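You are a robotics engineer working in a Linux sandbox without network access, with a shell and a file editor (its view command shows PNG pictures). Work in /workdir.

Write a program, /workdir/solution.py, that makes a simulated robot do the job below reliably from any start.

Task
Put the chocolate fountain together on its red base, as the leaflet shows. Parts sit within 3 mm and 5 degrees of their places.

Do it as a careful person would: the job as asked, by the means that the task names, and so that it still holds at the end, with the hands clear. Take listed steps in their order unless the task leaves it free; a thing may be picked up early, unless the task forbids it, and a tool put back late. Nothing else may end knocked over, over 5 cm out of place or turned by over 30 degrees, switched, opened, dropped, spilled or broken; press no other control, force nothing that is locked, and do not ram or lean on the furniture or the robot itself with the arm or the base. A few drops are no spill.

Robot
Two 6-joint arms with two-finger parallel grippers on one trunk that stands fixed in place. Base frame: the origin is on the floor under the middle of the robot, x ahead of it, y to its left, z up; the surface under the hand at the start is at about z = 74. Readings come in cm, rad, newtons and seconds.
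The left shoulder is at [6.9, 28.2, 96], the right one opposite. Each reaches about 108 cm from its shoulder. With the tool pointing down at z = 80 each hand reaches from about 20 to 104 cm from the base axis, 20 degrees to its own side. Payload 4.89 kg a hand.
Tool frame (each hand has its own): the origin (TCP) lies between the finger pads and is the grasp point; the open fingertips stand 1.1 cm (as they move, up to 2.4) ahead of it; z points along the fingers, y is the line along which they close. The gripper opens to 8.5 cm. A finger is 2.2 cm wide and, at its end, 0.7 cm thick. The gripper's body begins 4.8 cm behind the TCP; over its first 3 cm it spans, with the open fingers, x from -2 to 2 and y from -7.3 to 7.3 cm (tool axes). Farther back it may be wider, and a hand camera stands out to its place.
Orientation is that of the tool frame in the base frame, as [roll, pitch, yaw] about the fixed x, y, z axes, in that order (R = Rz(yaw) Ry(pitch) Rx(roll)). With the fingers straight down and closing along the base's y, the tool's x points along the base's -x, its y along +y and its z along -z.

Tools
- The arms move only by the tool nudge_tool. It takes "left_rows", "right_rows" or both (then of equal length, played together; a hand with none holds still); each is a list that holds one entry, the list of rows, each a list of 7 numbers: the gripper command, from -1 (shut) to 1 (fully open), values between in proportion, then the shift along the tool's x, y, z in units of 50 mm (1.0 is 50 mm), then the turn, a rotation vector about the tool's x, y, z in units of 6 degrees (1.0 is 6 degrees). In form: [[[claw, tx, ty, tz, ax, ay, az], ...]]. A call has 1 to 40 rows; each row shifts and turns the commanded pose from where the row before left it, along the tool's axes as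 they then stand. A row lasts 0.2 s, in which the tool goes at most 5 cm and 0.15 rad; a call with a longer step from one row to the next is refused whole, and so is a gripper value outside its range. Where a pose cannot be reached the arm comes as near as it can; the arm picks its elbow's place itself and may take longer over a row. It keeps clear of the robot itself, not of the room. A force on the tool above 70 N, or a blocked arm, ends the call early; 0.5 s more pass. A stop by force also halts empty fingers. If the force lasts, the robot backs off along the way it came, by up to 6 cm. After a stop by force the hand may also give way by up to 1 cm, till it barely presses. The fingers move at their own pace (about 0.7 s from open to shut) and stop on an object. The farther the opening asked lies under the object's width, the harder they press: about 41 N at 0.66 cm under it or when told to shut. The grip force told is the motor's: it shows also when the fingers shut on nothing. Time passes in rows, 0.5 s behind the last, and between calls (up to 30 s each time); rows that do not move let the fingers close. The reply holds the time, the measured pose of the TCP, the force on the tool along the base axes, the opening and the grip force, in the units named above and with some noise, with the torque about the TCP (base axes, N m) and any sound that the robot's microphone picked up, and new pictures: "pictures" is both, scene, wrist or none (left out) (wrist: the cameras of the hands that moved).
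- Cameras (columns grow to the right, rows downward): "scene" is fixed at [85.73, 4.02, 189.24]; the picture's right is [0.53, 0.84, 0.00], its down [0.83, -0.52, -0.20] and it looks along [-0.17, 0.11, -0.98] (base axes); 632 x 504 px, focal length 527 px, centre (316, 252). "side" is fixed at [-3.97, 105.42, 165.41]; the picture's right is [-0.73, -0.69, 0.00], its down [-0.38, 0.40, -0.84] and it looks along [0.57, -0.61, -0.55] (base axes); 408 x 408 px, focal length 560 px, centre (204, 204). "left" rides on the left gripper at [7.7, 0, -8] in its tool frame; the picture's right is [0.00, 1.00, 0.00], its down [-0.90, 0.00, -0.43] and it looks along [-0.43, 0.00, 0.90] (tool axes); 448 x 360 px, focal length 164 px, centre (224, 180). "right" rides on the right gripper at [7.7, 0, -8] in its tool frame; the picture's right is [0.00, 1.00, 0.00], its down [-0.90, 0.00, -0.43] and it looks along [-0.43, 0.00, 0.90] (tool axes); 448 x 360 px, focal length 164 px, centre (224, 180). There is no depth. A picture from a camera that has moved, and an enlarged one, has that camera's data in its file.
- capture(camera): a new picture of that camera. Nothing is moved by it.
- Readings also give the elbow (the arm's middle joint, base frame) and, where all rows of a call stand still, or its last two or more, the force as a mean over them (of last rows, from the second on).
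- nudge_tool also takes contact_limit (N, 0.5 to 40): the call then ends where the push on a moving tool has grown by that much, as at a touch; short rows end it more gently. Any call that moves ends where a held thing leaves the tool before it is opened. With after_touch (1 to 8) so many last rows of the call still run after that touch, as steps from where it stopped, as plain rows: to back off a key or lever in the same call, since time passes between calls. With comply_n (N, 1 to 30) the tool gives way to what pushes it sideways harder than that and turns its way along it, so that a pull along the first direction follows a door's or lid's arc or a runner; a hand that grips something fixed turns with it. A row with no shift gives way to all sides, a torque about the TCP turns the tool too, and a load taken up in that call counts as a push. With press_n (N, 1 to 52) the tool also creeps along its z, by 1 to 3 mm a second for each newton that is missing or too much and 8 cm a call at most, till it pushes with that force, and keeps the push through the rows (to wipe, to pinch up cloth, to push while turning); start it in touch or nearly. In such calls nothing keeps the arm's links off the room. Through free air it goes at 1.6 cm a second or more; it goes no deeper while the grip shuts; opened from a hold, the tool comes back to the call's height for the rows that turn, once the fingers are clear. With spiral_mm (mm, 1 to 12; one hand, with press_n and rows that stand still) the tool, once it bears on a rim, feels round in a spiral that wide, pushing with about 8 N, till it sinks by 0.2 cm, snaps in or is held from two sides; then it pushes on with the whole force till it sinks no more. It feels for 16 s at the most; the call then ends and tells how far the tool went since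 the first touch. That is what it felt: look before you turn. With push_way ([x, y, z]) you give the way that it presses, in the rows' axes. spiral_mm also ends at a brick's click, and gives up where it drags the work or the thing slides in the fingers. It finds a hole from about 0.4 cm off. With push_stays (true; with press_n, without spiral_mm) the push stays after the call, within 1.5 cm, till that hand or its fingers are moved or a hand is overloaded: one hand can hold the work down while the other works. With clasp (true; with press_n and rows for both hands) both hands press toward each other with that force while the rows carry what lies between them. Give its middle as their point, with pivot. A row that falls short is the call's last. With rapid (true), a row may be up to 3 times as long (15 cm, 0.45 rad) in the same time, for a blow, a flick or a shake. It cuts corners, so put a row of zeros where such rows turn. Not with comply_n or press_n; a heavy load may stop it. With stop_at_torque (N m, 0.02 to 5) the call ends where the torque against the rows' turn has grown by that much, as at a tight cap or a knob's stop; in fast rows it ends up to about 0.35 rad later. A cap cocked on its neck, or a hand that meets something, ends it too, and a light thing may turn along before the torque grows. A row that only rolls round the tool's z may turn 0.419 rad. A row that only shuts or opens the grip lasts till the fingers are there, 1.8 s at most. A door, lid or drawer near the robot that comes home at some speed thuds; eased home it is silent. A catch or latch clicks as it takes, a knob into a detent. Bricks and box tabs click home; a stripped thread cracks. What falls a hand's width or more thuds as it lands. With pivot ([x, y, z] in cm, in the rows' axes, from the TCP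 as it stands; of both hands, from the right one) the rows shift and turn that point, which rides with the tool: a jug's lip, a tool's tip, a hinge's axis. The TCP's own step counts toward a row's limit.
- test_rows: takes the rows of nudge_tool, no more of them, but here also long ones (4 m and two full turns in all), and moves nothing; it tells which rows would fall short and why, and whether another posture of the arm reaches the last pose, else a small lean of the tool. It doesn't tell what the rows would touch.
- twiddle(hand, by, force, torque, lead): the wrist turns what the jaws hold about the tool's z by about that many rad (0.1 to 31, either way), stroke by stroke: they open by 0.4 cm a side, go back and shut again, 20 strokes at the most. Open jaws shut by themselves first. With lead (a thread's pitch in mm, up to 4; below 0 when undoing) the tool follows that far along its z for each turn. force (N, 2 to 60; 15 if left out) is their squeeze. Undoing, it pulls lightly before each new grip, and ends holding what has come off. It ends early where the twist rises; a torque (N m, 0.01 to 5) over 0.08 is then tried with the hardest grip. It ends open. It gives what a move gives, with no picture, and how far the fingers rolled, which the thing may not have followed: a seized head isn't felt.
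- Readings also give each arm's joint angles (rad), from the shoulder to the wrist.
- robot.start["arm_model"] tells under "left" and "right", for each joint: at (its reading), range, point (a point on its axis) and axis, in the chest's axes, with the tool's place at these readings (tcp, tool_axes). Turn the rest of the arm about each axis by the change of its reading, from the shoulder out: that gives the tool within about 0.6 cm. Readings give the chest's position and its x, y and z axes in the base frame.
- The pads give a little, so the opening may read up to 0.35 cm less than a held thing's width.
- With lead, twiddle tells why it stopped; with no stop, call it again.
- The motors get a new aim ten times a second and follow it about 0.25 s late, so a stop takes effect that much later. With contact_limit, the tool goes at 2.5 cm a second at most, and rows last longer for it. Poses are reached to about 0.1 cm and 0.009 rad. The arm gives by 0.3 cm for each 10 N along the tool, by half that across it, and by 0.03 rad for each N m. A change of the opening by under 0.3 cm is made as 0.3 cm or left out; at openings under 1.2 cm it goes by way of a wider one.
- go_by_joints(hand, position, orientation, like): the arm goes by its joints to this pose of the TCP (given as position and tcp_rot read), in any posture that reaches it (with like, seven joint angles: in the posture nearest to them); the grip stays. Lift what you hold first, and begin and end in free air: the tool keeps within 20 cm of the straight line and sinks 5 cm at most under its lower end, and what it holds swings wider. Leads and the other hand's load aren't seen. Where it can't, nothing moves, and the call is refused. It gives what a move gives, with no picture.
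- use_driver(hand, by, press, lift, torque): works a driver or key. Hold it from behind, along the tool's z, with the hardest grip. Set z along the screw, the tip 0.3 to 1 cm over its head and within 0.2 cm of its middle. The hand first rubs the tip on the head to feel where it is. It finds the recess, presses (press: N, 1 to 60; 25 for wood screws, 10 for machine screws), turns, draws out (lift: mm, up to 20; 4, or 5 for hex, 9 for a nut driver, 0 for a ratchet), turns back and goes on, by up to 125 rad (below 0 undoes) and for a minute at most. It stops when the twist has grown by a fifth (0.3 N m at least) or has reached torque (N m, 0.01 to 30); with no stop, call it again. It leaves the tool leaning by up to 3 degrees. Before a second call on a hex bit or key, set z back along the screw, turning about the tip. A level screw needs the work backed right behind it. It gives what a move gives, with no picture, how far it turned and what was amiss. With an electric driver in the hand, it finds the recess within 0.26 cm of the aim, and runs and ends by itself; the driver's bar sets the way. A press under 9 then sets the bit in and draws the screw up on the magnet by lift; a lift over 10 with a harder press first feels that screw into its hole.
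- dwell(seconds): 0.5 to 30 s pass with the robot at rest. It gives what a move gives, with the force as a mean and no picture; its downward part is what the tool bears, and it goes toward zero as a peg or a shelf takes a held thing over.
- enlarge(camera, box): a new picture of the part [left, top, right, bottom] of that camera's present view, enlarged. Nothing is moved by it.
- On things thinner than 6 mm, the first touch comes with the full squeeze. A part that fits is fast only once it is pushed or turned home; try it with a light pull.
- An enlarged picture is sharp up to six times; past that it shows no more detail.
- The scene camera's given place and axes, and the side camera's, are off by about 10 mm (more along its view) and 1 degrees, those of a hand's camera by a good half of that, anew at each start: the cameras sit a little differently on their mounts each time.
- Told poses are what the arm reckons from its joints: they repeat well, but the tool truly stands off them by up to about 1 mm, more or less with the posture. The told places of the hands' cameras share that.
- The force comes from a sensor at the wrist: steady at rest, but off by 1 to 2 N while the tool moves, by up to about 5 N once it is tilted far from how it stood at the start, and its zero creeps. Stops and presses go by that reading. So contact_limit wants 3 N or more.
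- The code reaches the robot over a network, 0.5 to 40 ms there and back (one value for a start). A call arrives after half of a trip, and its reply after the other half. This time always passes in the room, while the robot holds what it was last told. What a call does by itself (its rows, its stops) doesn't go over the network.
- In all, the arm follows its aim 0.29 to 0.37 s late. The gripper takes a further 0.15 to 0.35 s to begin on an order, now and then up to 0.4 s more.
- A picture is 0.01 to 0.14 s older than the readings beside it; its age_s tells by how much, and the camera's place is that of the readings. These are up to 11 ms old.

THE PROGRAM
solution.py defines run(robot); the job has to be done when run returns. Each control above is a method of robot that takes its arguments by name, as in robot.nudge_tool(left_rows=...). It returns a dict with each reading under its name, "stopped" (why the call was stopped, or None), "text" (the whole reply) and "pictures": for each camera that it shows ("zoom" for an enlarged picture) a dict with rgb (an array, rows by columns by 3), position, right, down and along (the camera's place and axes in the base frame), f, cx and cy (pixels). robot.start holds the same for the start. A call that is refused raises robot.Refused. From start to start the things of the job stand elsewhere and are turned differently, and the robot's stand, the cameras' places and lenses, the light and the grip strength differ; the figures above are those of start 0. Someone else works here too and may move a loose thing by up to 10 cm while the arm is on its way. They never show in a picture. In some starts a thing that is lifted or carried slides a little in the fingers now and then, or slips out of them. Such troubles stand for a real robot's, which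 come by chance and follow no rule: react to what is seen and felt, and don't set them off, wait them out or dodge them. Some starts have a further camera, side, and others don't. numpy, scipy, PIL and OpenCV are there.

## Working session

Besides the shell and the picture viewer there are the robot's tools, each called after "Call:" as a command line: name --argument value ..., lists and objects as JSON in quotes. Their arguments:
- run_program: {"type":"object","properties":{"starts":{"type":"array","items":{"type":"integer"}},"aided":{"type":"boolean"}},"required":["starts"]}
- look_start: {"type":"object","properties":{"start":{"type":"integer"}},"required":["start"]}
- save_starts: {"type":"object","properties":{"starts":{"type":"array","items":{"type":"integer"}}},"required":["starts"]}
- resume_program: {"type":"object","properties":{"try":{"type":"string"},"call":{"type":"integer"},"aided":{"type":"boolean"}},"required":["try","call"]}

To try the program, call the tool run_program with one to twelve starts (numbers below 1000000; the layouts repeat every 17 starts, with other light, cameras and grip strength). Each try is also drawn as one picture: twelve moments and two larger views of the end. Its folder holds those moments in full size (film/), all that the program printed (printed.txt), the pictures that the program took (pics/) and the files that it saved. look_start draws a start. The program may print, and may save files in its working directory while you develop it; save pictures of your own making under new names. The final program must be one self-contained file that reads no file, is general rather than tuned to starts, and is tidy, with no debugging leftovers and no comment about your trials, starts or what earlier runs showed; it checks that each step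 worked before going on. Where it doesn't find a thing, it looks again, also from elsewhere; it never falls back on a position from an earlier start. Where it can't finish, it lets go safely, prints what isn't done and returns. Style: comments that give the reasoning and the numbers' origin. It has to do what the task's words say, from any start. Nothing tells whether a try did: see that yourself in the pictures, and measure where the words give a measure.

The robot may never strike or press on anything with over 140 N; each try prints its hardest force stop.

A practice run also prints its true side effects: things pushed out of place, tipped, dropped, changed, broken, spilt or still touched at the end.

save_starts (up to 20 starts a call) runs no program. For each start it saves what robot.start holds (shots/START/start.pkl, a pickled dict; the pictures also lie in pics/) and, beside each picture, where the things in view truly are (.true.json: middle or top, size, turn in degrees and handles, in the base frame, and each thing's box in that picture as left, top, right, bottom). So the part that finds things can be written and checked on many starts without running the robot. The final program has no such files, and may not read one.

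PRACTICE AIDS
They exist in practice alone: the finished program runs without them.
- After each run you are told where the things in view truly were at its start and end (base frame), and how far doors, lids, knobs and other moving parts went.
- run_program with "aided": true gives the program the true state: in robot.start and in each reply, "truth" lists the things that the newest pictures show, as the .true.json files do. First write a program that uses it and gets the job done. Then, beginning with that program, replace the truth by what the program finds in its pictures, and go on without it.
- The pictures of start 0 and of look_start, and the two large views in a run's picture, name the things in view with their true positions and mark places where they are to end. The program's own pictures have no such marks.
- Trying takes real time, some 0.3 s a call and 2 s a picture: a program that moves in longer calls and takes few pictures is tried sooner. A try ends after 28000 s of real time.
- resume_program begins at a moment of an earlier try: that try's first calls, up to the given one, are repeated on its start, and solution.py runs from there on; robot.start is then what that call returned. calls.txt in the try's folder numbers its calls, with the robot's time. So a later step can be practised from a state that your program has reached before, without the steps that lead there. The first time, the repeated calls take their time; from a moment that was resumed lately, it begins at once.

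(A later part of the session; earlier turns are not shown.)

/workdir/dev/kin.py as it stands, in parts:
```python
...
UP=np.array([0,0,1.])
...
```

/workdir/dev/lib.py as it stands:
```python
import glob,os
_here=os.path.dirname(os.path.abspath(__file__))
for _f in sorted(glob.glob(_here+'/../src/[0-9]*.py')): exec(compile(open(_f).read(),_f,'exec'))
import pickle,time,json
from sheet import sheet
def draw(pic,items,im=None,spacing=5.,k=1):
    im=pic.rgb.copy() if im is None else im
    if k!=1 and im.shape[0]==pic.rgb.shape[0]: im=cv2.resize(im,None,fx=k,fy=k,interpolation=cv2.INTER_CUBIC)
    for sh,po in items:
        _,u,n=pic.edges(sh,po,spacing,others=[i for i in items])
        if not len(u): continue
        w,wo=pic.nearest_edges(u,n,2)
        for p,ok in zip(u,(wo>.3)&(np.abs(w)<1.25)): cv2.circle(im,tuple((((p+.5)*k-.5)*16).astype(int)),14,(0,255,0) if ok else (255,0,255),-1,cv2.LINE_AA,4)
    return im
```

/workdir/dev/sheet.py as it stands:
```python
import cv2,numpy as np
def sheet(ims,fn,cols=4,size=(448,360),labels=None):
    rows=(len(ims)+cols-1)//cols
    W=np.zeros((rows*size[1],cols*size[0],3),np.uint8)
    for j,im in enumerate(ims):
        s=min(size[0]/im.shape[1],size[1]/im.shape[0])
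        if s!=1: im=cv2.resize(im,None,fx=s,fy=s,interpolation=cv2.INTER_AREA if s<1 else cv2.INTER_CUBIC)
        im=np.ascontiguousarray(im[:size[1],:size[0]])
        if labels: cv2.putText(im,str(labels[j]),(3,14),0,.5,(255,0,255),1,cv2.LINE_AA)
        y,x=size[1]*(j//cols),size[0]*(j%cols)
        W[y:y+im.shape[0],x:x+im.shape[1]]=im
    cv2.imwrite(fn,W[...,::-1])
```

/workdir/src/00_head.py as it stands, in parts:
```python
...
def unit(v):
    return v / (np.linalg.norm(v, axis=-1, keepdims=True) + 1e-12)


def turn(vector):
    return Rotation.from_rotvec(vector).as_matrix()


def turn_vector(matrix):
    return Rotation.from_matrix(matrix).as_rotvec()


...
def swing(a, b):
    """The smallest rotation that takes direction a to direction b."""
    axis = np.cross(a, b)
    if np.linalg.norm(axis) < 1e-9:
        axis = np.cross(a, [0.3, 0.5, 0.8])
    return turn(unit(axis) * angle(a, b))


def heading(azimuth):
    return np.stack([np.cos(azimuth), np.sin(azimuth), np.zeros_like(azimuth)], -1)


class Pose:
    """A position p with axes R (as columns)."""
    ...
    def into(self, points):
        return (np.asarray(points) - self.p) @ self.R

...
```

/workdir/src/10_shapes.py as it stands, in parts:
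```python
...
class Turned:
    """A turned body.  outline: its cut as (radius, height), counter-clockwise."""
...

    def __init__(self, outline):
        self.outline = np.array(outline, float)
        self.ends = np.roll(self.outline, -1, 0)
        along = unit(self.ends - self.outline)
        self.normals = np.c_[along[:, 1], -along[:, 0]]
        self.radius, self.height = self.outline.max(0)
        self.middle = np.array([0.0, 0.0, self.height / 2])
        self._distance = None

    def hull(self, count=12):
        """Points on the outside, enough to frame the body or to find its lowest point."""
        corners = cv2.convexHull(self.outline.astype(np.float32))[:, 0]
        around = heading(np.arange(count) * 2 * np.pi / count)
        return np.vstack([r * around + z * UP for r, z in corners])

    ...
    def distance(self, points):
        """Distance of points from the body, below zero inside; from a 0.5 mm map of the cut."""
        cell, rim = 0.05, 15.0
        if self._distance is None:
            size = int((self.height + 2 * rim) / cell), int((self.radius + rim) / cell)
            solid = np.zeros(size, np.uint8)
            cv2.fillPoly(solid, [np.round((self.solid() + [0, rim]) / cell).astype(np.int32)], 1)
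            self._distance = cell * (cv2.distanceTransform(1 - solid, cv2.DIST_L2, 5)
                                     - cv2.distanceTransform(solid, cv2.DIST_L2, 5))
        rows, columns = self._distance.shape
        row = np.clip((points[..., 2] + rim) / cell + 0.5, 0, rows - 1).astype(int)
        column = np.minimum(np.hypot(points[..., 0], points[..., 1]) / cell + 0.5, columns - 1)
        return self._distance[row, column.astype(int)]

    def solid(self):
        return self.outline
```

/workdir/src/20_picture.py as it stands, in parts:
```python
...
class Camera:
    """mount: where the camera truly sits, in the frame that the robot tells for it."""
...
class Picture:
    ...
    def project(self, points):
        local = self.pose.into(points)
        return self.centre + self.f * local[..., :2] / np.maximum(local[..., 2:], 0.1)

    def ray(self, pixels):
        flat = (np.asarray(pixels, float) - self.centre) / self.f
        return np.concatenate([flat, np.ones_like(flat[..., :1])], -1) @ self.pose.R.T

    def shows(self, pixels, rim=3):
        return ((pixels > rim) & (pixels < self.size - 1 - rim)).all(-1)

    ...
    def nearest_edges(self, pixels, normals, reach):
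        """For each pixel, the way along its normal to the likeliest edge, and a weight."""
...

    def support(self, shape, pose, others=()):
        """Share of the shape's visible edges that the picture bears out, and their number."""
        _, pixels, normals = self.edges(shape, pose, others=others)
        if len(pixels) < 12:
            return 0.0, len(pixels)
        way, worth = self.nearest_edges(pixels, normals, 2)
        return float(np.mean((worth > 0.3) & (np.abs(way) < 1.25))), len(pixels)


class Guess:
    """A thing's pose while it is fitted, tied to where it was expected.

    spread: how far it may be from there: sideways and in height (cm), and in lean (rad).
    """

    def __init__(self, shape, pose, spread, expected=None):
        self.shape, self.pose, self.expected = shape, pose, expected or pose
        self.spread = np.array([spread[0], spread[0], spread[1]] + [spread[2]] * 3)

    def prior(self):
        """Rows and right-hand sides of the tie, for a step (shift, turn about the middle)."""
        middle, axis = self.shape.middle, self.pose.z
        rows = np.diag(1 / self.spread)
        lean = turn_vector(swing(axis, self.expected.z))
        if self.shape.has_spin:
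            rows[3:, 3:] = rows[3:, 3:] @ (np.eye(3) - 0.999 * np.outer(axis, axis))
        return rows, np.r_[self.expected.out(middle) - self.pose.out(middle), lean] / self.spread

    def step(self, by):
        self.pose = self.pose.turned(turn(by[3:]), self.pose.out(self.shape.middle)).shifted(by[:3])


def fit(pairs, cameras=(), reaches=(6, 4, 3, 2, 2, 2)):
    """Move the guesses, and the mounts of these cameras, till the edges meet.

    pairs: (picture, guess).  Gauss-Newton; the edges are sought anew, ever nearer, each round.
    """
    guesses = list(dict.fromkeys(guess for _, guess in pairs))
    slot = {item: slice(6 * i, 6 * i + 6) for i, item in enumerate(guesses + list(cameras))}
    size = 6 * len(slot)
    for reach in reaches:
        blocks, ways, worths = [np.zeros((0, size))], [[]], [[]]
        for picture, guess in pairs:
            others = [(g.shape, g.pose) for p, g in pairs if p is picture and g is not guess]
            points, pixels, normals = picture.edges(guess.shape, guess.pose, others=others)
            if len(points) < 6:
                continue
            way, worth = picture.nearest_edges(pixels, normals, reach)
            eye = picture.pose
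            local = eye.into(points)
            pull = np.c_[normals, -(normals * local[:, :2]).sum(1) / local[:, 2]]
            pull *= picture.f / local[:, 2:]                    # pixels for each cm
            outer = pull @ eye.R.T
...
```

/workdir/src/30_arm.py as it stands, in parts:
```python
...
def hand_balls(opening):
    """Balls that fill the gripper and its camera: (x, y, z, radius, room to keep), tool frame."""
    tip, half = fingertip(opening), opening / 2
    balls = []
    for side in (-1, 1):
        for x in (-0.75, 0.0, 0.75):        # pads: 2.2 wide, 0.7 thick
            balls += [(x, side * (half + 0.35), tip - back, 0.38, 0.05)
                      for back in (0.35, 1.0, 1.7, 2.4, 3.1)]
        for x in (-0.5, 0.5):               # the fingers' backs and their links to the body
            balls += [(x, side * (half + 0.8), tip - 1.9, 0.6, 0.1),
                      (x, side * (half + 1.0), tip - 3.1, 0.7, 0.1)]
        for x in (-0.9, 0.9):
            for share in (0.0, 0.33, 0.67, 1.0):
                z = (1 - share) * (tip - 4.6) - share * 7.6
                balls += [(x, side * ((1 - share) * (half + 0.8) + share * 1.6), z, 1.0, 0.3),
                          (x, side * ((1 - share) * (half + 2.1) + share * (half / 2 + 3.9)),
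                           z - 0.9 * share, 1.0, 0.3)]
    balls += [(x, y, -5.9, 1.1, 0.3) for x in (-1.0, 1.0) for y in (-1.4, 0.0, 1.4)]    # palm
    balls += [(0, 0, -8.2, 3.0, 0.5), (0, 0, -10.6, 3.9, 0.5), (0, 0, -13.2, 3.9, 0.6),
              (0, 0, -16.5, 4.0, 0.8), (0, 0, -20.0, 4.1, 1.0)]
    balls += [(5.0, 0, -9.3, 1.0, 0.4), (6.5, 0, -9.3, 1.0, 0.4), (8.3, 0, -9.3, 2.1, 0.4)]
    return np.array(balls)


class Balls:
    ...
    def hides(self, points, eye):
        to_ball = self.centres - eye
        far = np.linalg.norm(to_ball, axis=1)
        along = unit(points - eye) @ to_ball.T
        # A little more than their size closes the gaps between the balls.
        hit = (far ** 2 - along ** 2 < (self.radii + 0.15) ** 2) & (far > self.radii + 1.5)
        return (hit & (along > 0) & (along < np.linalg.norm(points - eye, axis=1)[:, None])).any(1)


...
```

View /workdir/pics/a.png

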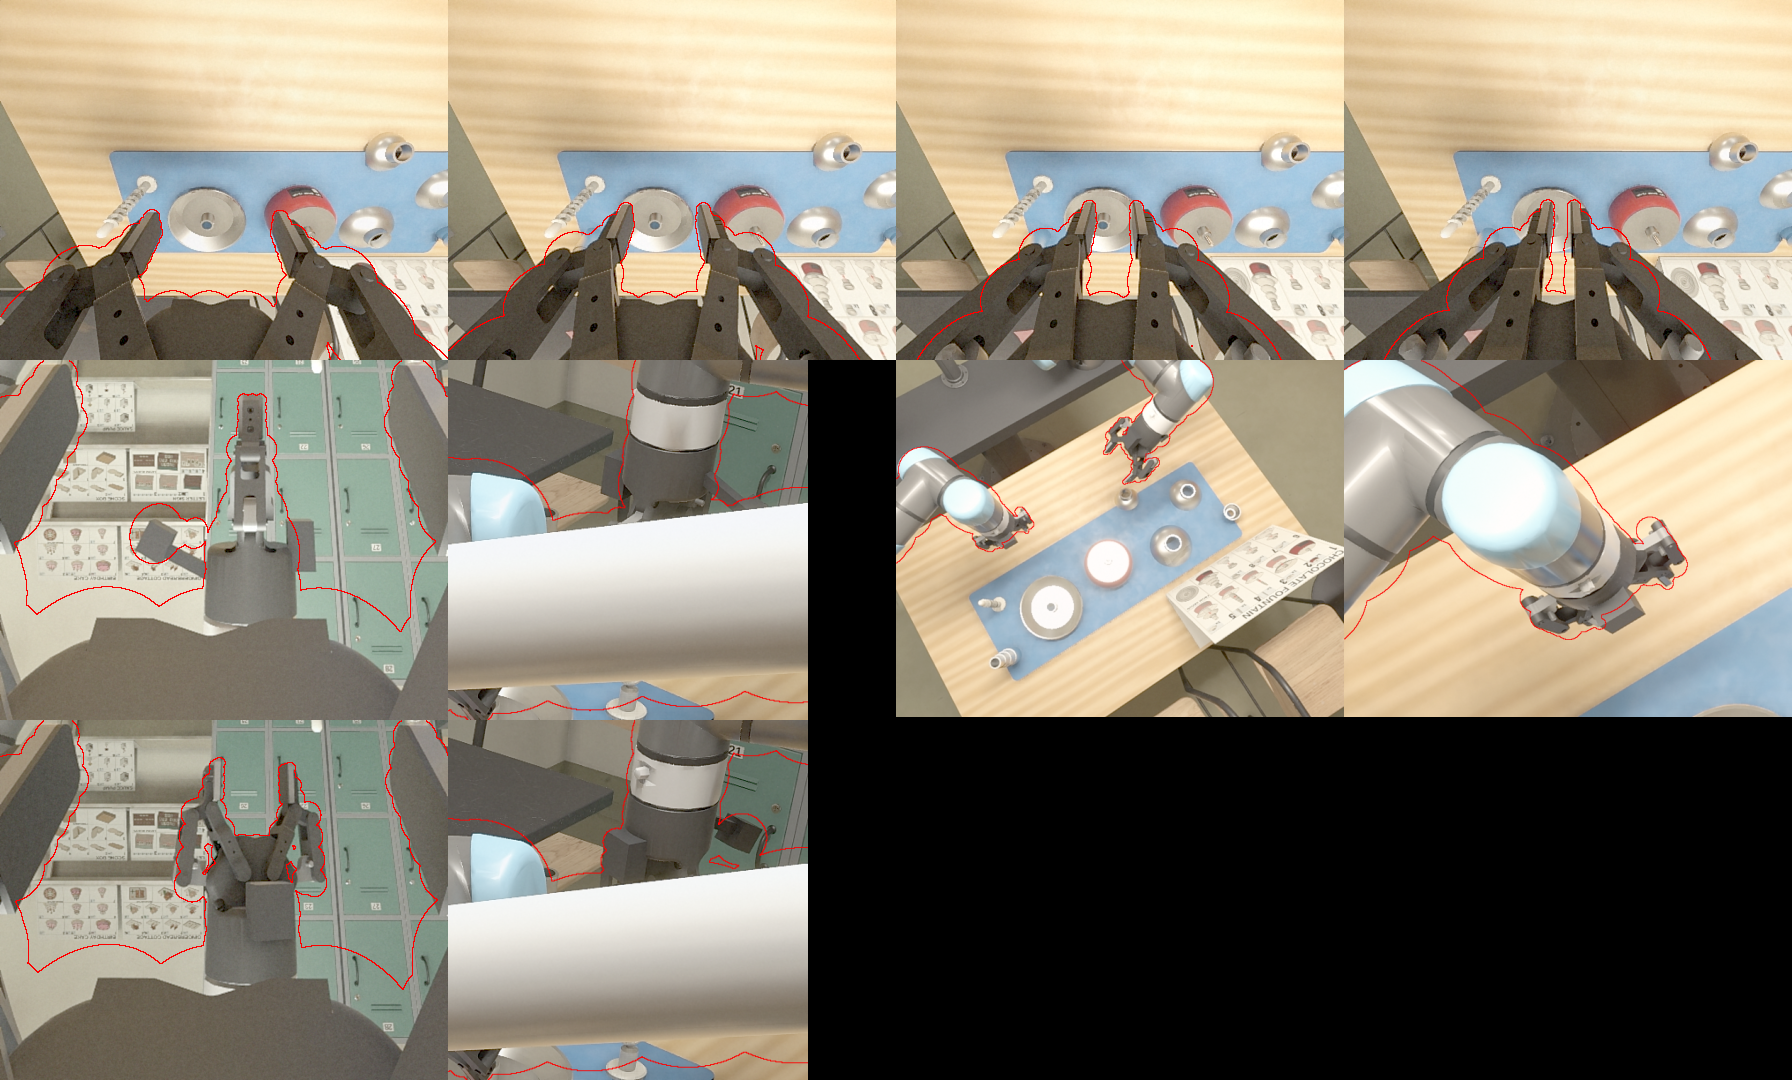

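```bash
cd /workdir/src; python3 - <<'EOF'
s=open('30_arm.py').read()
s=s.replace("""    balls += [(5.0, 0, -9.3, 1.0, 0.4), (6.5, 0, -9.3, 1.0, 0.4), (8.3, 0, -9.3, 2.1, 0.4)]
""","""    balls += [(-4.2, y, z, 1.6, 0.4) for y in (-1.0, 1.0) for z in (-8.2, -10.4)]   # box at its back
    balls += [(4.7, 0, -11.0, 1.1, 0.4), (6.2, 0, -10.3, 1.1, 0.4), (8.3, 0, -9.1, 2.1, 0.4)]  # camera
""")
s=s.replace("(far > self.radii + 1.5)","(far > self.radii + 2.0)")
open('30_arm.py','w').write(s)
s=open('10_shapes.py').read()
s=s.replace('''    def __init__(self, outline):
        self.outline = np.array(outline, float)
''','''    def __init__(self, outline):
        self.outline = np.array(outline, float)
        self.rough = self       # the shape that a search goes by
        self.views = {}         # edges already worked out for the search
''')
s=s.replace("np.round((self.solid() + [0, rim])","np.round((self.rough.outline + [0, rim])")
s=s.replace('''
    def solid(self):
        return self.outline
''','')
s=s.replace("corners = cv2.convexHull(self.outline.astype","corners = cv2.convexHull(self.rough.outline.astype")
s+='''class Auger(Turned):
    """Hub, shaft and cap, with a right-handed flight of 8 turns, 1.35 apart and 0.22 thick."""

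    has_spin = True

    def __init__(self):
        hub = [(0.5, 0), (0.92, 0), (0.92, 2.2)]
        cap = [(0.7, 13.3), (0.7, 15.2), (0.4, 15.6), (0, 15.6), (0, 2.3), (0.5, 2.3)]
        super().__init__(hub + [(0.7, 2.4), (0.42, 2.4), (0.42, 13.3)] + cap)
        self.rough = Turned(hub + [(1.03, 2.7), (1.03, 13.0)] + cap)
        self.radius = 1.05

    def edges(self, eye, step):
        points, tangents = super().edges(eye, step)
        bare = (points[:, 2] < 2.25) | (points[:, 2] > 13.6)        # the flight hides the rest
        around = np.arange(1.0, 16 * np.pi - 1.0, 1.5 * step / self.radius)
        radial = heading(around)
        rim = self.radius * radial + (2.7 + 1.35 * around[:, None] / (2 * np.pi)) * UP
        run = unit(self.radius * np.cross(UP, radial) + 1.35 / (2 * np.pi) * UP)
        near = radial @ unit(eye * [1, 1, 0]) > 0.1
        return (np.vstack([points[bare], rim[near], rim[near] - 0.22 * UP]),
                np.vstack([tangents[bare], run[near], run[near]]))

    def hides(self, points, eye):
        return self.rough.hides(points, eye)


class Leaflet:
    """A card folded like a roof, its ridge along y."""

    half_width, half_depth, height = 21.0, 9.65, 26.5
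    slope = unit(np.array([height, half_depth]))

    def distance(self, points):
        across, up = np.abs(points[..., 0]), points[..., 2]
        outside = np.maximum((across - self.half_depth) * self.slope[0] + up * self.slope[1],
                             up - self.height)
        return np.maximum(outside, np.abs(points[..., 1]) - self.half_width)

    def hides(self, points, eye):
        way = points[:, None] + np.arange(0, 45, 1.5)[:, None] * unit(eye - points)[:, None]
        return (self.distance(way) < 0).any(1)

    def face(self, across, up):
        """Points of the front face: across from -1 to 1, up from 0 to 1."""
        across, up = np.broadcast_arrays(across, up)
        return np.c_[(up.ravel() - 1) * self.half_depth, across.ravel() * self.half_width,
                     up.ravel() * self.height]


def tier(bore, neck, dome):
    """A dome (its outside, from the rim inward) 0.3 thick, under a neck 1.6 high."""
    foot = dome[-1][1] + 0.35
    under = [(r - 0.15, z - 0.25) for r, z in dome[:0:-1]] + [(dome[0][0] - 0.25, 0)]
    return Turned([(bore, foot - 0.28)] + under + dome
                  + [(neck, foot), (neck, foot + 1.6), (bore, foot + 1.6)])


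class Thing:
    """What is known of one thing.

    grips: the (radius, from, to) of the walls that fingers can hold.
    rests: the ways it can lie on a flat top, as (lean of its axis, height of its middle).
    """

    def __init__(self, name, shape, grips=(), rests=()):
        self.name, self.shape, self.grips = name, shape, grips
        self.rests = [(0.0, shape.height / 2), *rests]
        self.pose = None        # None: not found
        self.seated = False

    @property
    def middle(self):
        return self.pose.out(self.shape.middle)


# The outlines were measured, to about 0.3 mm, by fitting circles to pictures from several sides.
def make_things():
    base = Turned([(0, 0), (7.52, 0), (7.58, 1.5), (7.38, 3.5), (6.96, 5.3), (6.6, 6.17),
                   (6.02, 6.85), (1.18, 6.85), (1.18, 8.58), (0.98, 8.8), (0.39, 8.8),
                   (0.39, 10.8), (0.24, 11.0), (0, 11.0)])
    basin = Turned([(1.24, 0), (6.55, 0), (9.43, 2.47), (8.97, 2.74), (6.44, 0.3), (1.6, 0.3),
                    (1.6, 3.1), (1.24, 3.1)])
    column = Turned([(1.7, 0), (2.45, 0), (2.45, 6.2), (2.11, 6.2), (2.11, 10.38), (1.81, 10.38),
                     (1.81, 14.28), (1.51, 14.28), (1.51, 17.6), (1.17, 17.6), (1.17, 3.6),
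                     (1.7, 3.0)])
    crown = Turned([(1.6, 0), (1.95, 0), (1.95, 1.35), (2.7, 2.5), (2.7, 3.5), (2.39, 3.5),
                    (2.39, 2.5), (1.65, 1.5), (1.17, 1.5), (1.17, 1.1), (1.6, 1.1)])
    large = tier(2.19, 2.6, [(6.8, 0), (6.1, 1.17), (5.55, 1.68), (4.0, 2.55)])
    medium = tier(1.89, 2.3, [(5.4, 0), (4.92, 0.93), (4.42, 1.51), (3.3, 2.15)])
    small = tier(1.59, 2.0, [(4.1, 0), (3.75, 0.83), (3.4, 1.33), (2.8, 1.75)])
    stand = Turned([(0, 0), (2.2, 0), (2.2, 0.42), (2.05, 0.6), (0.4, 0.6), (0.4, 2.6), (0, 2.6)])
    things = [
        Thing("base", base), Thing("stand", stand), Thing("leaflet", Leaflet()),
        Thing("basin", basin, [(1.6, 0.9, 3.1)]),
        Thing("auger", Auger(), [(0.7, 13.4, 15.6), (1.05, 9.5, 12.5), (1.05, 6.0, 9.0)],
              [(np.pi / 2, 1.05)]),
        Thing("column", column, [(1.51, 14.28, 17.6), (1.81, 10.38, 14.28), (2.11, 6.2, 10.38),
                                 (2.45, 2.0, 6.2)], [(1.64, 2.25)]),
        Thing("large tier", large, [(2.6, 2.9, 4.5)]),
        Thing("medium tier", medium, [(2.3, 2.5, 4.1)]),
        Thing("small tier", small, [(2.0, 2.1, 3.7)]),
        Thing("crown", crown, [(2.7, 1.5, 3.5)], [(1.28, 2.37), (np.pi, 1.75)]),
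    ]
    return {thing.name: thing for thing in things}


'''
open('10_shapes.py','w').write(s)
EOF
cat > 25_search.py <<'EOF'
def view_of(shape, elevation, far, count=72):
    """Edge points and tangents as seen from so many 5-degree steps off the axis, x to the eye."""
    far = 2 ** (round(2 * np.log2(far)) / 2)
    if (elevation, far) not in shape.views:
        off = np.radians(5 * elevation + 2.5)
        points, tangents = shape.edges(shape.middle + far * np.array([np.sin(off), 0, np.cos(off)]), 0.3)
        some = np.linspace(0, len(points) - 1, count).astype(int)
        shape.views[elevation, far] = (np.float32(points[some] - shape.middle),
                                       np.float32(tangents[some]))
    return shape.views[elevation, far]


def match(picture, shape, middles, axes, blur):
    """For many poses at once: how well the picture's edges run along the shape's (at most 1)."""
    field, eye = picture.field(blur), picture.pose
    to_eye = eye.p - middles
    elevations = np.arccos(np.clip((unit(to_eye) * axes).sum(1), -0.9999, 0.9999)) // np.radians(5)
    beside = unit(np.cross(axes, to_eye))
    frames = np.float32(np.stack([np.cross(beside, axes), beside, axes], 1) @ eye.R)
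    places = np.float32(eye.into(middles))
    far = np.median(np.linalg.norm(to_eye, axis=1))
    scores = np.zeros(len(middles))
    for elevation in np.unique(elevations):
        points, tangents = view_of(shape.rough, elevation, far)
        chosen = np.flatnonzero(elevations == elevation)
        for some in np.array_split(chosen, len(chosen) // 2000 + 1):
            local, run = points @ frames[some] + places[some, None], tangents @ frames[some]
            depth = np.maximum(local[..., 2], 1.0)
            x, y = local[..., 0] / depth, local[..., 1] / depth
            way = ((run[..., 0] - x * run[..., 2]) + 1j * (y * run[..., 2] - run[..., 1])) ** 2
            u = np.clip(x * picture.f + (picture.centre[0] + 0.5), 0, picture.size[0] - 1)
            v = np.clip(y * picture.f + (picture.centre[1] + 0.5), 0, picture.size[1] - 1)
            scores[some] = -((field[v.astype(int), u.astype(int)] * way).real
                             / (np.abs(way) + 1e-9)).mean(1)
    return scores


def climb(picture, shape, middles, axes, spread, rounds=5, tries=24):
    """Improve each pose by ever smaller random steps.  spread: the first steps' size, as in Guess."""
    random = np.random.default_rng(0)
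    scale = picture.scale(middles.mean(0))
    every = np.arange(len(middles))
    for size in 0.65 ** np.arange(rounds):
        steps = size * random.normal(size=(len(middles), tries, 6))
        steps[:, 0] = 0
        new_middles = middles[:, None] + steps[..., :3] * [spread[0], spread[0], spread[1]]
        new_axes = unit(axes[:, None] + steps[..., 3:] * spread[2])
        scores = match(picture, shape, new_middles.reshape(-1, 3), new_axes.reshape(-1, 3),
                       min(0.5 * size * spread[0] * scale, 5)).reshape(-1, tries)
        best = every, scores.argmax(1)
        middles, axes = new_middles[best], new_axes[best]
    return middles, axes, scores[best]


def best_apart(middles, scores, count, apart):
    """Indices of the highest scores whose places lie apart."""
    order, chosen = np.argsort(-scores)[:4000], []
    while len(order) and len(chosen) < count:
        chosen.append(order[0])
        order = order[np.linalg.norm(middles[order] - middles[order[0]], axis=1) > apart]
    return chosen


def posed(shape, middle, axis, like=None):
    """The pose with this middle and axis, spun about the axis as little as may be from like."""
    like = np.eye(3) if like is None else like.R
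    axes = swing(like[:, 2], axis) @ like
    return Pose(middle - axes @ shape.middle, axes)


def sweep(picture, thing, places, floor, count=4):
    """The likeliest poses, best first, of a thing that rests at one of these (x, y) places."""
    shape, found = thing.shape, []
    scale = picture.scale(np.r_[places.mean(0), BOARD])
    for lean, height in thing.rests:
        # A lying thing may point any way; it is long enough to be met on every third place.
        lying = 0.1 < lean < 3.0
        ways = np.radians(np.arange(0, 360, 7.5 if shape.height > 8 else 30)) if lying else np.zeros(1)
        some = places[::3] if lying else places
        middles = np.tile(np.c_[some, floor(some) + height], (len(ways), 1))
        axes = np.repeat(np.sin(lean) * heading(ways) + np.cos(lean) * UP, len(some), 0)
        seen = picture.shows(picture.project(middles))
        if not seen.any():
            continue
        middles, axes = middles[seen], axes[seen]
        scores = match(picture, shape, middles, axes, min(0.3 * scale, 4))
        best = best_apart(middles, scores, 60, 0.8)
        # A short part may lean by 20 degrees on the board's edge.
        found.append(climb(picture, shape, middles[best], axes[best],
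                           (0.4, 0.15, 0.15 if shape.height < 8 else 0.04)))
    if not found:
        return []
    middles, axes, scores = (np.concatenate(column) for column in zip(*found))
    return [(scores[i], posed(shape, middles[i], axes[i]))
            for i in best_apart(middles, scores, count, 2.5)]


def pin_down(picture, shape, expected, spread, others=()):
    """Find a shape near where it is expected.  Returns its pose and the picture's support of it."""
    random = np.random.default_rng(0)
    middle = expected.out(shape.middle)
    scale = picture.scale(middle)
    steps = random.normal(size=(int(np.clip(3000 * spread[0], 500, 6000)), 6))
    middles = middle + steps[:, :3] * [spread[0], spread[0], 0.6 * spread[1]]
    axes = unit(expected.z + steps[:, 3:] * 0.6 * spread[2])
    reach = np.clip(0.2 * spread[0], 0.1, 0.25)
    scores = match(picture, shape, middles, axes, min(0.6 * reach * scale, 6))
    best = best_apart(middles, scores, 24, reach)
    middles, axes, scores = climb(picture, shape, middles[best], axes[best],
                                  (reach, 0.4 * spread[1], 0.4 * spread[2]), 6)
    starts = [posed(shape, middles[i], axes[i], expected) for i in best_apart(middles, scores, 2, 0.2)]
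    results = []
    for pose in starts + [expected]:
        if shape.has_spin:
            spun = [pose @ Pose([0, 0, 0], turn(spin * UP)) for spin in np.arange(16) * np.pi / 8]
            pose = max(spun, key=lambda p: picture.agreement(shape, p))
        guess = Guess(shape, pose, spread, expected)
        fit([(picture, guess)], others=others)
        results.append((picture.support(shape, guess.pose, others), guess.pose))
    support, pose = max(results, key=lambda result: result[0])
    return pose, support


def find_board(picture):
    """The outline (x, y) of the blue board: the largest blue patch at its height."""
    rgb = cv2.GaussianBlur(picture.rgb, (0, 0), 1.0).astype(int)
    blue = (rgb[..., 2] > 1.35 * rgb[..., 0] + 10) & (rgb[..., 0] < 135)    # the arms' caps are paler
    count, labels, stats, _ = cv2.connectedComponentsWithStats(blue.astype(np.uint8))
    if count < 2:
        return None
    rays = picture.ray(np.argwhere(labels == 1 + stats[1:, cv2.CC_STAT_AREA].argmax())[:, ::-1])
    points = picture.pose.p + rays * (BOARD - picture.pose.p[2]) / rays[:, 2:]
    middle, size, way = cv2.minAreaRect(np.float32(points[:, :2]))
    return Pose([*middle, TABLE], turn(np.radians(way) * UP)), np.array(size) / 2


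def find_leaflet(picture, shape):
    """The pose at which pale paper fills the leaflet's face and does not go on beyond it."""
    rgb = cv2.GaussianBlur(picture.rgb, (0, 0), 1.0).astype(np.float32) + 1
    blue_to_red = rgb[..., 2] / rgb[..., 0]         # wood is under 0.65, the board over 1.3
    paper = np.uint8((blue_to_red > 0.68) & (blue_to_red < 1.15) & (rgb[..., 1] > 115))
    paper = cv2.morphologyEx(paper, cv2.MORPH_CLOSE, np.ones((5, 5), np.uint8))
    paper = cv2.GaussianBlur(2 * np.float32(paper) - 1, (0, 0), 1.5)
    paper[[0, -1]] = paper[:, [0, -1]] = 0
    line, ends = np.linspace(0, 1, 9), np.array([[-1.0], [1.0]])
    inside = np.vstack([shape.face(1.9 * line - 0.95, np.array([[0.03], [0.35], [0.65], [0.97]])),
                        shape.face(0.96 * ends, line)])
    beyond = np.vstack([shape.face(2 * line - 1, np.array([[-0.04], [1.04]])),
                        shape.face(1.05 * ends, line)])
    points, weights = np.vstack([inside, beyond]), np.r_[np.ones(len(inside)), -np.ones(len(beyond))]
    random = np.random.default_rng(0)
    poses = random.uniform([60, -70, -0.8], [125, 80, 0.8], (20000, 3))
    for size in 0.6 ** np.arange(6):
        x, y, way = poses.T[..., None]
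        pixels = picture.project(np.stack([x + np.cos(way) * points[:, 0] - np.sin(way) * points[:, 1],
                                           y + np.sin(way) * points[:, 0] + np.cos(way) * points[:, 1],
                                           TABLE + points[:, 2] + 0 * x], -1))
        u, v = np.moveaxis(np.clip(pixels + 0.5, 0, picture.size - 1).astype(int), -1, 0)
        scores = paper[v, u] @ weights / len(points)
        best = poses[np.argsort(-scores)[:20]]
        poses = np.repeat(best, 100, 0) + size * random.normal(size=(2000, 3)) * [2.0, 2.0, 0.08]
    x, y, way = best.mean(0)
    return Pose([x, y, TABLE], turn(way * UP)), scores.max()


EOF
python3 - <<'EOF'
s=open('20_picture.py').read()
a=s.index('    def support(self');b=s.index('class Guess')
s=s[:a]+'''    def support(self, shape, pose, others=()):
        """Share of the shape's visible edges that the picture bears out (0 if next to none show)."""
        _, pixels, normals = self.edges(shape, pose, others=others)
        if len(pixels) < 15:
            return 0.0
        way, worth = self.nearest_edges(pixels, normals, 2)
        return float(np.mean((worth > 0.3) & (np.abs(way) < 1.25)))

    def agreement(self, shape, pose):
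        """Like support, but it tells a near miss from a wide one."""
        _, pixels, normals = self.edges(shape, pose)
        u, v = (pixels + 0.5).astype(int).T
        return (self.field(2)[v, u] * (normals[:, 0] - 1j * normals[:, 1]) ** 2).real.sum()


'''+s[b:]
s=s.replace("def fit(pairs, cameras=(), reaches=(6, 4, 3, 2, 2, 2)):","def fit(pairs, cameras=(), reaches=(6, 4, 3, 2, 2), others=()):")
s=s.replace("""            others = [(g.shape, g.pose) for p, g in pairs if p is picture and g is not guess]
""","")
s=s.replace("pairs: (picture, guess).  Gauss-Newton; the edges are sought anew, ever nearer, each round.","pairs: (picture, guess).  others: the (shape, pose) of further things that may hide them.\n    Gauss-Newton, with the edges sought anew and nearer (reaches, in pixels) in each round.")
open('20_picture.py','w').write(s)
EOF
cd ../dev; cat >> lib.py <<'EOF'
NAMES={'fountain base':'base','fountain basin':'basin','spiral auger':'auger','fountain column':'column','large fountain tier':'large tier','medium fountain tier':'medium tier','small fountain tier':'small tier','fountain crown':'crown','fountain leaflet':'leaflet','blue fountain board':'board'}
def truth(i):
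    th={}
    for f in glob.glob(f'{_here}/../shots/{i}/pics/*.true.json'):
        for t in json.load(open(f))['things']: th[NAMES[t['name']]]=t
    return th
EOF
cat > t_search.py <<'EOF'
from lib import *
import sys
T=make_things();ims=[]
for i in range(17):
    st=pickle.load(open(f'../shots/{i}/start.pkl','rb'));tr=truth(i)
    p=Picture(st['pictures']['scene'],Camera('scene'))
    bp,bs=find_board(p);t=time.time();lp,ls=find_leaflet(p,T['leaflet'].shape)
    print('--',i,'board',bp.p.round(0),bs.round(1),'leaf',lp.p.round(1),turn_vector(lp.R)[2].round(2),round(ls,2),tr.get('leaflet',{}).get('centre'),round(time.time()-t,1))
    im=p.rgb.copy()
    cv2.polylines(im,[p.project(lp.out(T['leaflet'].shape.face(np.array([-1,1,1,-1]),np.array([0,0,1,1])))).astype(np.int32)],True,(255,0,0))
    floor=lambda xy: np.where((np.abs(bp.into(np.c_[xy,xy[:,0]*0])[:,:2])<bs+1).all(1),BOARD,TABLE)
    g=np.stack(np.meshgrid(np.arange(30,110,.6),np.arange(-70,75,.6)),-1).reshape(-1,2)
    out=''
    for n in ['base','basin','large tier','medium tier','small tier','crown','column','auger']:
        t=time.time();r=sweep(p,T[n],g,floor);dt=time.time()-t
        d=[np.linalg.norm((po.out(T[n].shape.middle)-tr[n]['centre'])[:2]) for _,po in r]
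        k=int(np.argmin(d));ok=d[k]<4
        out+=f"{n[:3]}:{k if ok else 'X'} {r[k][0] if ok else 0:.2f}/{r[1 if ok and k==0 else 0][0]:.2f} {dt:.1f}s | "
        for j,(s_,po) in enumerate(r[:1]):
            im=draw(p,[(T[n].shape.rough,po)],im,4)
    print(out);ims.append(im)
sheet(ims[:9],'../pics/a.png',3,(632,504));sheet(ims[9:],'../pics/b.png',3,(632,504))
EOF
time python3 t_search.py
```

```text
-- 0 board [71.  9. 74.] [40.7 14.3] leaf [102.5  40.2  74. ] 0.01 0.48 None 1.9
bas:1 0.71/0.73 0.4s | bas:0 0.87/0.52 0.3s | lar:0 0.88/0.64 0.3s | med:0 0.88/0.82 0.4s | sma:2 0.68/0.81 0.3s | cro:0 0.92/0.87 1.4s | col:1 0.72/0.78 4.1s | aug:X 0.00/0.64 3.8s | 
-- 1 board [67.  9. 74.] [42.4 14.8] leaf [95.8 33.  74. ] 0.03 0.58 None 1.2
bas:0 0.85/0.59 0.4s | bas:0 0.72/0.51 0.3s | lar:0 0.87/0.53 0.3s | med:1 0.76/0.77 0.2s | sma:2 0.58/0.71 0.2s | cro:X 0.00/0.80 1.0s | col:0 0.77/0.64 3.3s | aug:2 0.61/0.84 2.6s | 
-- 2 board [64.  6. 74.] [42.2 15.1] leaf [92.6 37.2 74. ] -0.0 0.65 [89.4, 36.1, 87.3] 1.1
bas:0 0.78/0.43 0.3s | bas:0 0.68/0.44 0.3s | lar:0 0.77/0.49 0.3s | med:1 0.65/0.73 0.3s | sma:0 0.82/0.71 0.3s | cro:X 0.00/0.79 1.2s | col:X 0.00/0.71 4.4s | aug:3 0.65/0.70 3.5s | 
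-- 3 board [68. -3. 74.] [23.4 14.6] leaf [102.5  46.1  74. ] 0.05 0.42 None 0.9
bas:1 0.72/0.76 0.3s | bas:0 0.87/0.54 0.2s | lar:0 0.88/0.69 0.2s | med:0 0.86/0.81 0.2s | sma:1 0.82/0.83 0.3s | cro:X 0.00/0.83 1.4s | col:X 0.00/0.62 4.3s | aug:X 0.00/0.70 3.7s | 
-- 4 board [74.  8. 74.] [41.7 14.6] leaf [100.6  37.9  74. ] -0.03 0.66 [98.0, 39.0, 87.3] 0.8
bas:0 0.86/0.68 0.2s | bas:0 0.86/0.50 0.2s | lar:0 0.85/0.63 0.2s | med:3 0.53/0.80 0.2s | sma:0 0.85/0.75 0.2s | cro:0 0.95/0.86 1.4s | col:X 0.00/0.90 3.6s | aug:3 0.67/0.72 3.0s | 
-- 5 board [66.  9. 74.] [14.7 42.2] leaf [94.7 37.8 74. ] 0.1 0.57 [93.0, 39.0, 87.3] 1.0
bas:0 0.80/0.62 0.4s | bas:0 0.82/0.55 0.3s | lar:0 0.84/0.58 0.3s | med:0 0.81/0.79 0.3s | sma:2 0.73/0.80 0.3s | cro:X 0.00/0.91 1.5s | col:X 0.00/0.92 3.7s | aug:X 0.00/0.75 3.2s | 
-- 6 board [63.  1. 74.] [14.6 41.2] leaf [89.3 30.3 74. ] 0.03 0.43 [87.8, 30.2, 87.3] 0.7
bas:0 0.81/0.51 0.2s | bas:0 0.83/0.45 0.2s | lar:0 0.82/0.55 0.2s | med:0 0.83/0.69 0.2s | sma:0 0.82/0.76 0.2s | cro:3 0.67/0.83 0.9s | col:0 0.63/0.58 3.0s | aug:0 0.71/0.55 2.7s | 
-- 7 board [72.  6. 74.] [41.3 14.6] leaf [101.9  38.5  74. ] -0.06 0.6 None 0.7
bas:0 0.80/0.61 0.3s | bas:0 0.78/0.55 0.2s | lar:0 0.87/0.57 0.2s | med:0 0.83/0.78 0.2s | sma:2 0.76/0.82 0.3s | cro:0 0.90/0.89 1.2s | col:X 0.00/0.90 4.2s | aug:X 0.00/0.68 3.5s | 
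-- 8 board [61. -1. 74.] [14.5 40.7] leaf [90.4 20.1 74. ] -0.4 0.36 None 0.8
bas:0 0.75/0.53 0.4s | bas:0 0.80/0.45 0.3s | lar:0 0.72/0.48 0.3s | med:0 0.74/0.62 0.3s | sma:0 0.84/0.75 0.3s | cro:X 0.00/0.80 1.3s | col:1 0.58/0.74 3.9s | aug:0 0.69/0.60 3.4s | 
-- 9 board [77. 17. 74.] [41.7 14.8] leaf [106.6  40.9  74. ] 0.02 0.68 None 0.9
bas:0 0.81/0.45 0.4s | bas:0 0.78/0.54 0.3s | lar:0 0.84/0.54 0.3s | med:0 0.84/0.78 0.3s | sma:2 0.54/0.81 0.3s | cro:0 0.80/0.76 1.5s | col:1 0.60/0.74 4.2s | aug:X 0.00/0.70 2.9s | 
-- 10 board [65.  8. 74.] [14.6 41.8] leaf [95.  39.3 74. ] -0.02 0.61 [92.8, 40.9, 87.3] 0.9
bas:0 0.84/0.57 0.3s | bas:0 0.78/0.55 0.2s | lar:0 0.87/0.63 0.2s | med:1 0.78/0.82 0.2s | sma:0 0.87/0.77 0.2s | cro:1 0.90/0.91 1.3s | col:X 0.00/0.91 4.1s | aug:3 0.66/0.80 3.2s | 
-- 11 board [67. 18. 74.] [14.8 41.9] leaf [98.5 46.8 74. ] 0.01 0.66 [93.0, 44.0, 87.3] 0.9
bas:0 0.80/0.46 0.2s | bas:0 0.62/0.45 0.2s | lar:0 0.79/0.51 0.3s | med:1 0.64/0.69 0.3s | sma:0 0.83/0.64 0.3s | cro:2 0.71/0.80 1.1s | col:X 0.00/0.66 3.5s | aug:X 0.00/0.59 2.6s | 
-- 12 board [74.  0. 74.] [14.6 41.5] leaf [100.6  27.8  74. ] -0.0 0.62 None 0.9
bas:0 0.81/0.55 0.2s | bas:0 0.81/0.45 0.2s | lar:0 0.78/0.52 0.2s | med:0 0.82/0.66 0.2s | sma:0 0.81/0.75 0.2s | cro:3 0.65/0.80 1.1s | col:1 0.59/0.66 3.6s | aug:0 0.66/0.57 3.0s | 
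-- 13 board [76.  3. 74.] [41.3 14.5] leaf [107.7  33.9  74. ] 0.0 0.73 [104.1, 36.5, 87.3] 1.0
bas:0 0.86/0.54 0.3s | bas:0 0.78/0.47 0.2s | lar:0 0.78/0.57 0.2s | med:1 0.69/0.70 0.2s | sma:0 0.83/0.75 0.2s | cro:X 0.00/0.84 1.5s | col:3 0.45/0.72 4.4s | aug:0 0.60/0.56 3.5s | 
-- 14 board [68.  9. 74.] [40.7 14.1] leaf [99.9 38.1 74. ] 0.0 0.52 [93.0, 39.0, 87.3] 1.0
bas:1 0.78/0.81 0.4s | bas:0 0.90/0.50 0.3s | lar:0 0.81/0.57 0.3s | med:1 0.75/0.76 0.3s | sma:0 0.78/0.78 0.4s | cro:3 0.80/0.86 1.6s | col:X 0.00/0.70 4.3s | aug:1 0.73/0.89 3.2s | 
-- 15 board [64. 11. 74.] [41.4 14.6] leaf [97.1 40.7 74. ] 0.02 0.45 [93.6, 38.9, 87.3] 0.6
bas:1 0.72/0.72 0.2s | bas:1 0.47/0.83 0.2s | lar:0 0.85/0.60 0.2s | med:0 0.80/0.79 0.2s | sma:1 0.75/0.76 0.2s | cro:0 0.88/0.78 1.4s | col:X 0.00/0.47 3.9s | aug:0 0.68/0.66 3.6s | 
-- 16 board [77.  7. 74.] [14.8 42. ] leaf [109.9  36.3  74. ] 0.04 0.7 None 0.8
bas:0 0.83/0.45 0.4s | bas:X 0.00/0.50 0.3s | lar:0 0.84/0.51 0.3s | med:X 0.00/0.77 0.4s | sma:0 0.85/0.72 0.3s | cro:1 0.78/0.85 1.5s | col:1 0.61/0.63 3.6s | aug:X 0.00/0.57 3.9s | 
real	3m5.021s
user	2m45.920s
sys	0m32.755s
```

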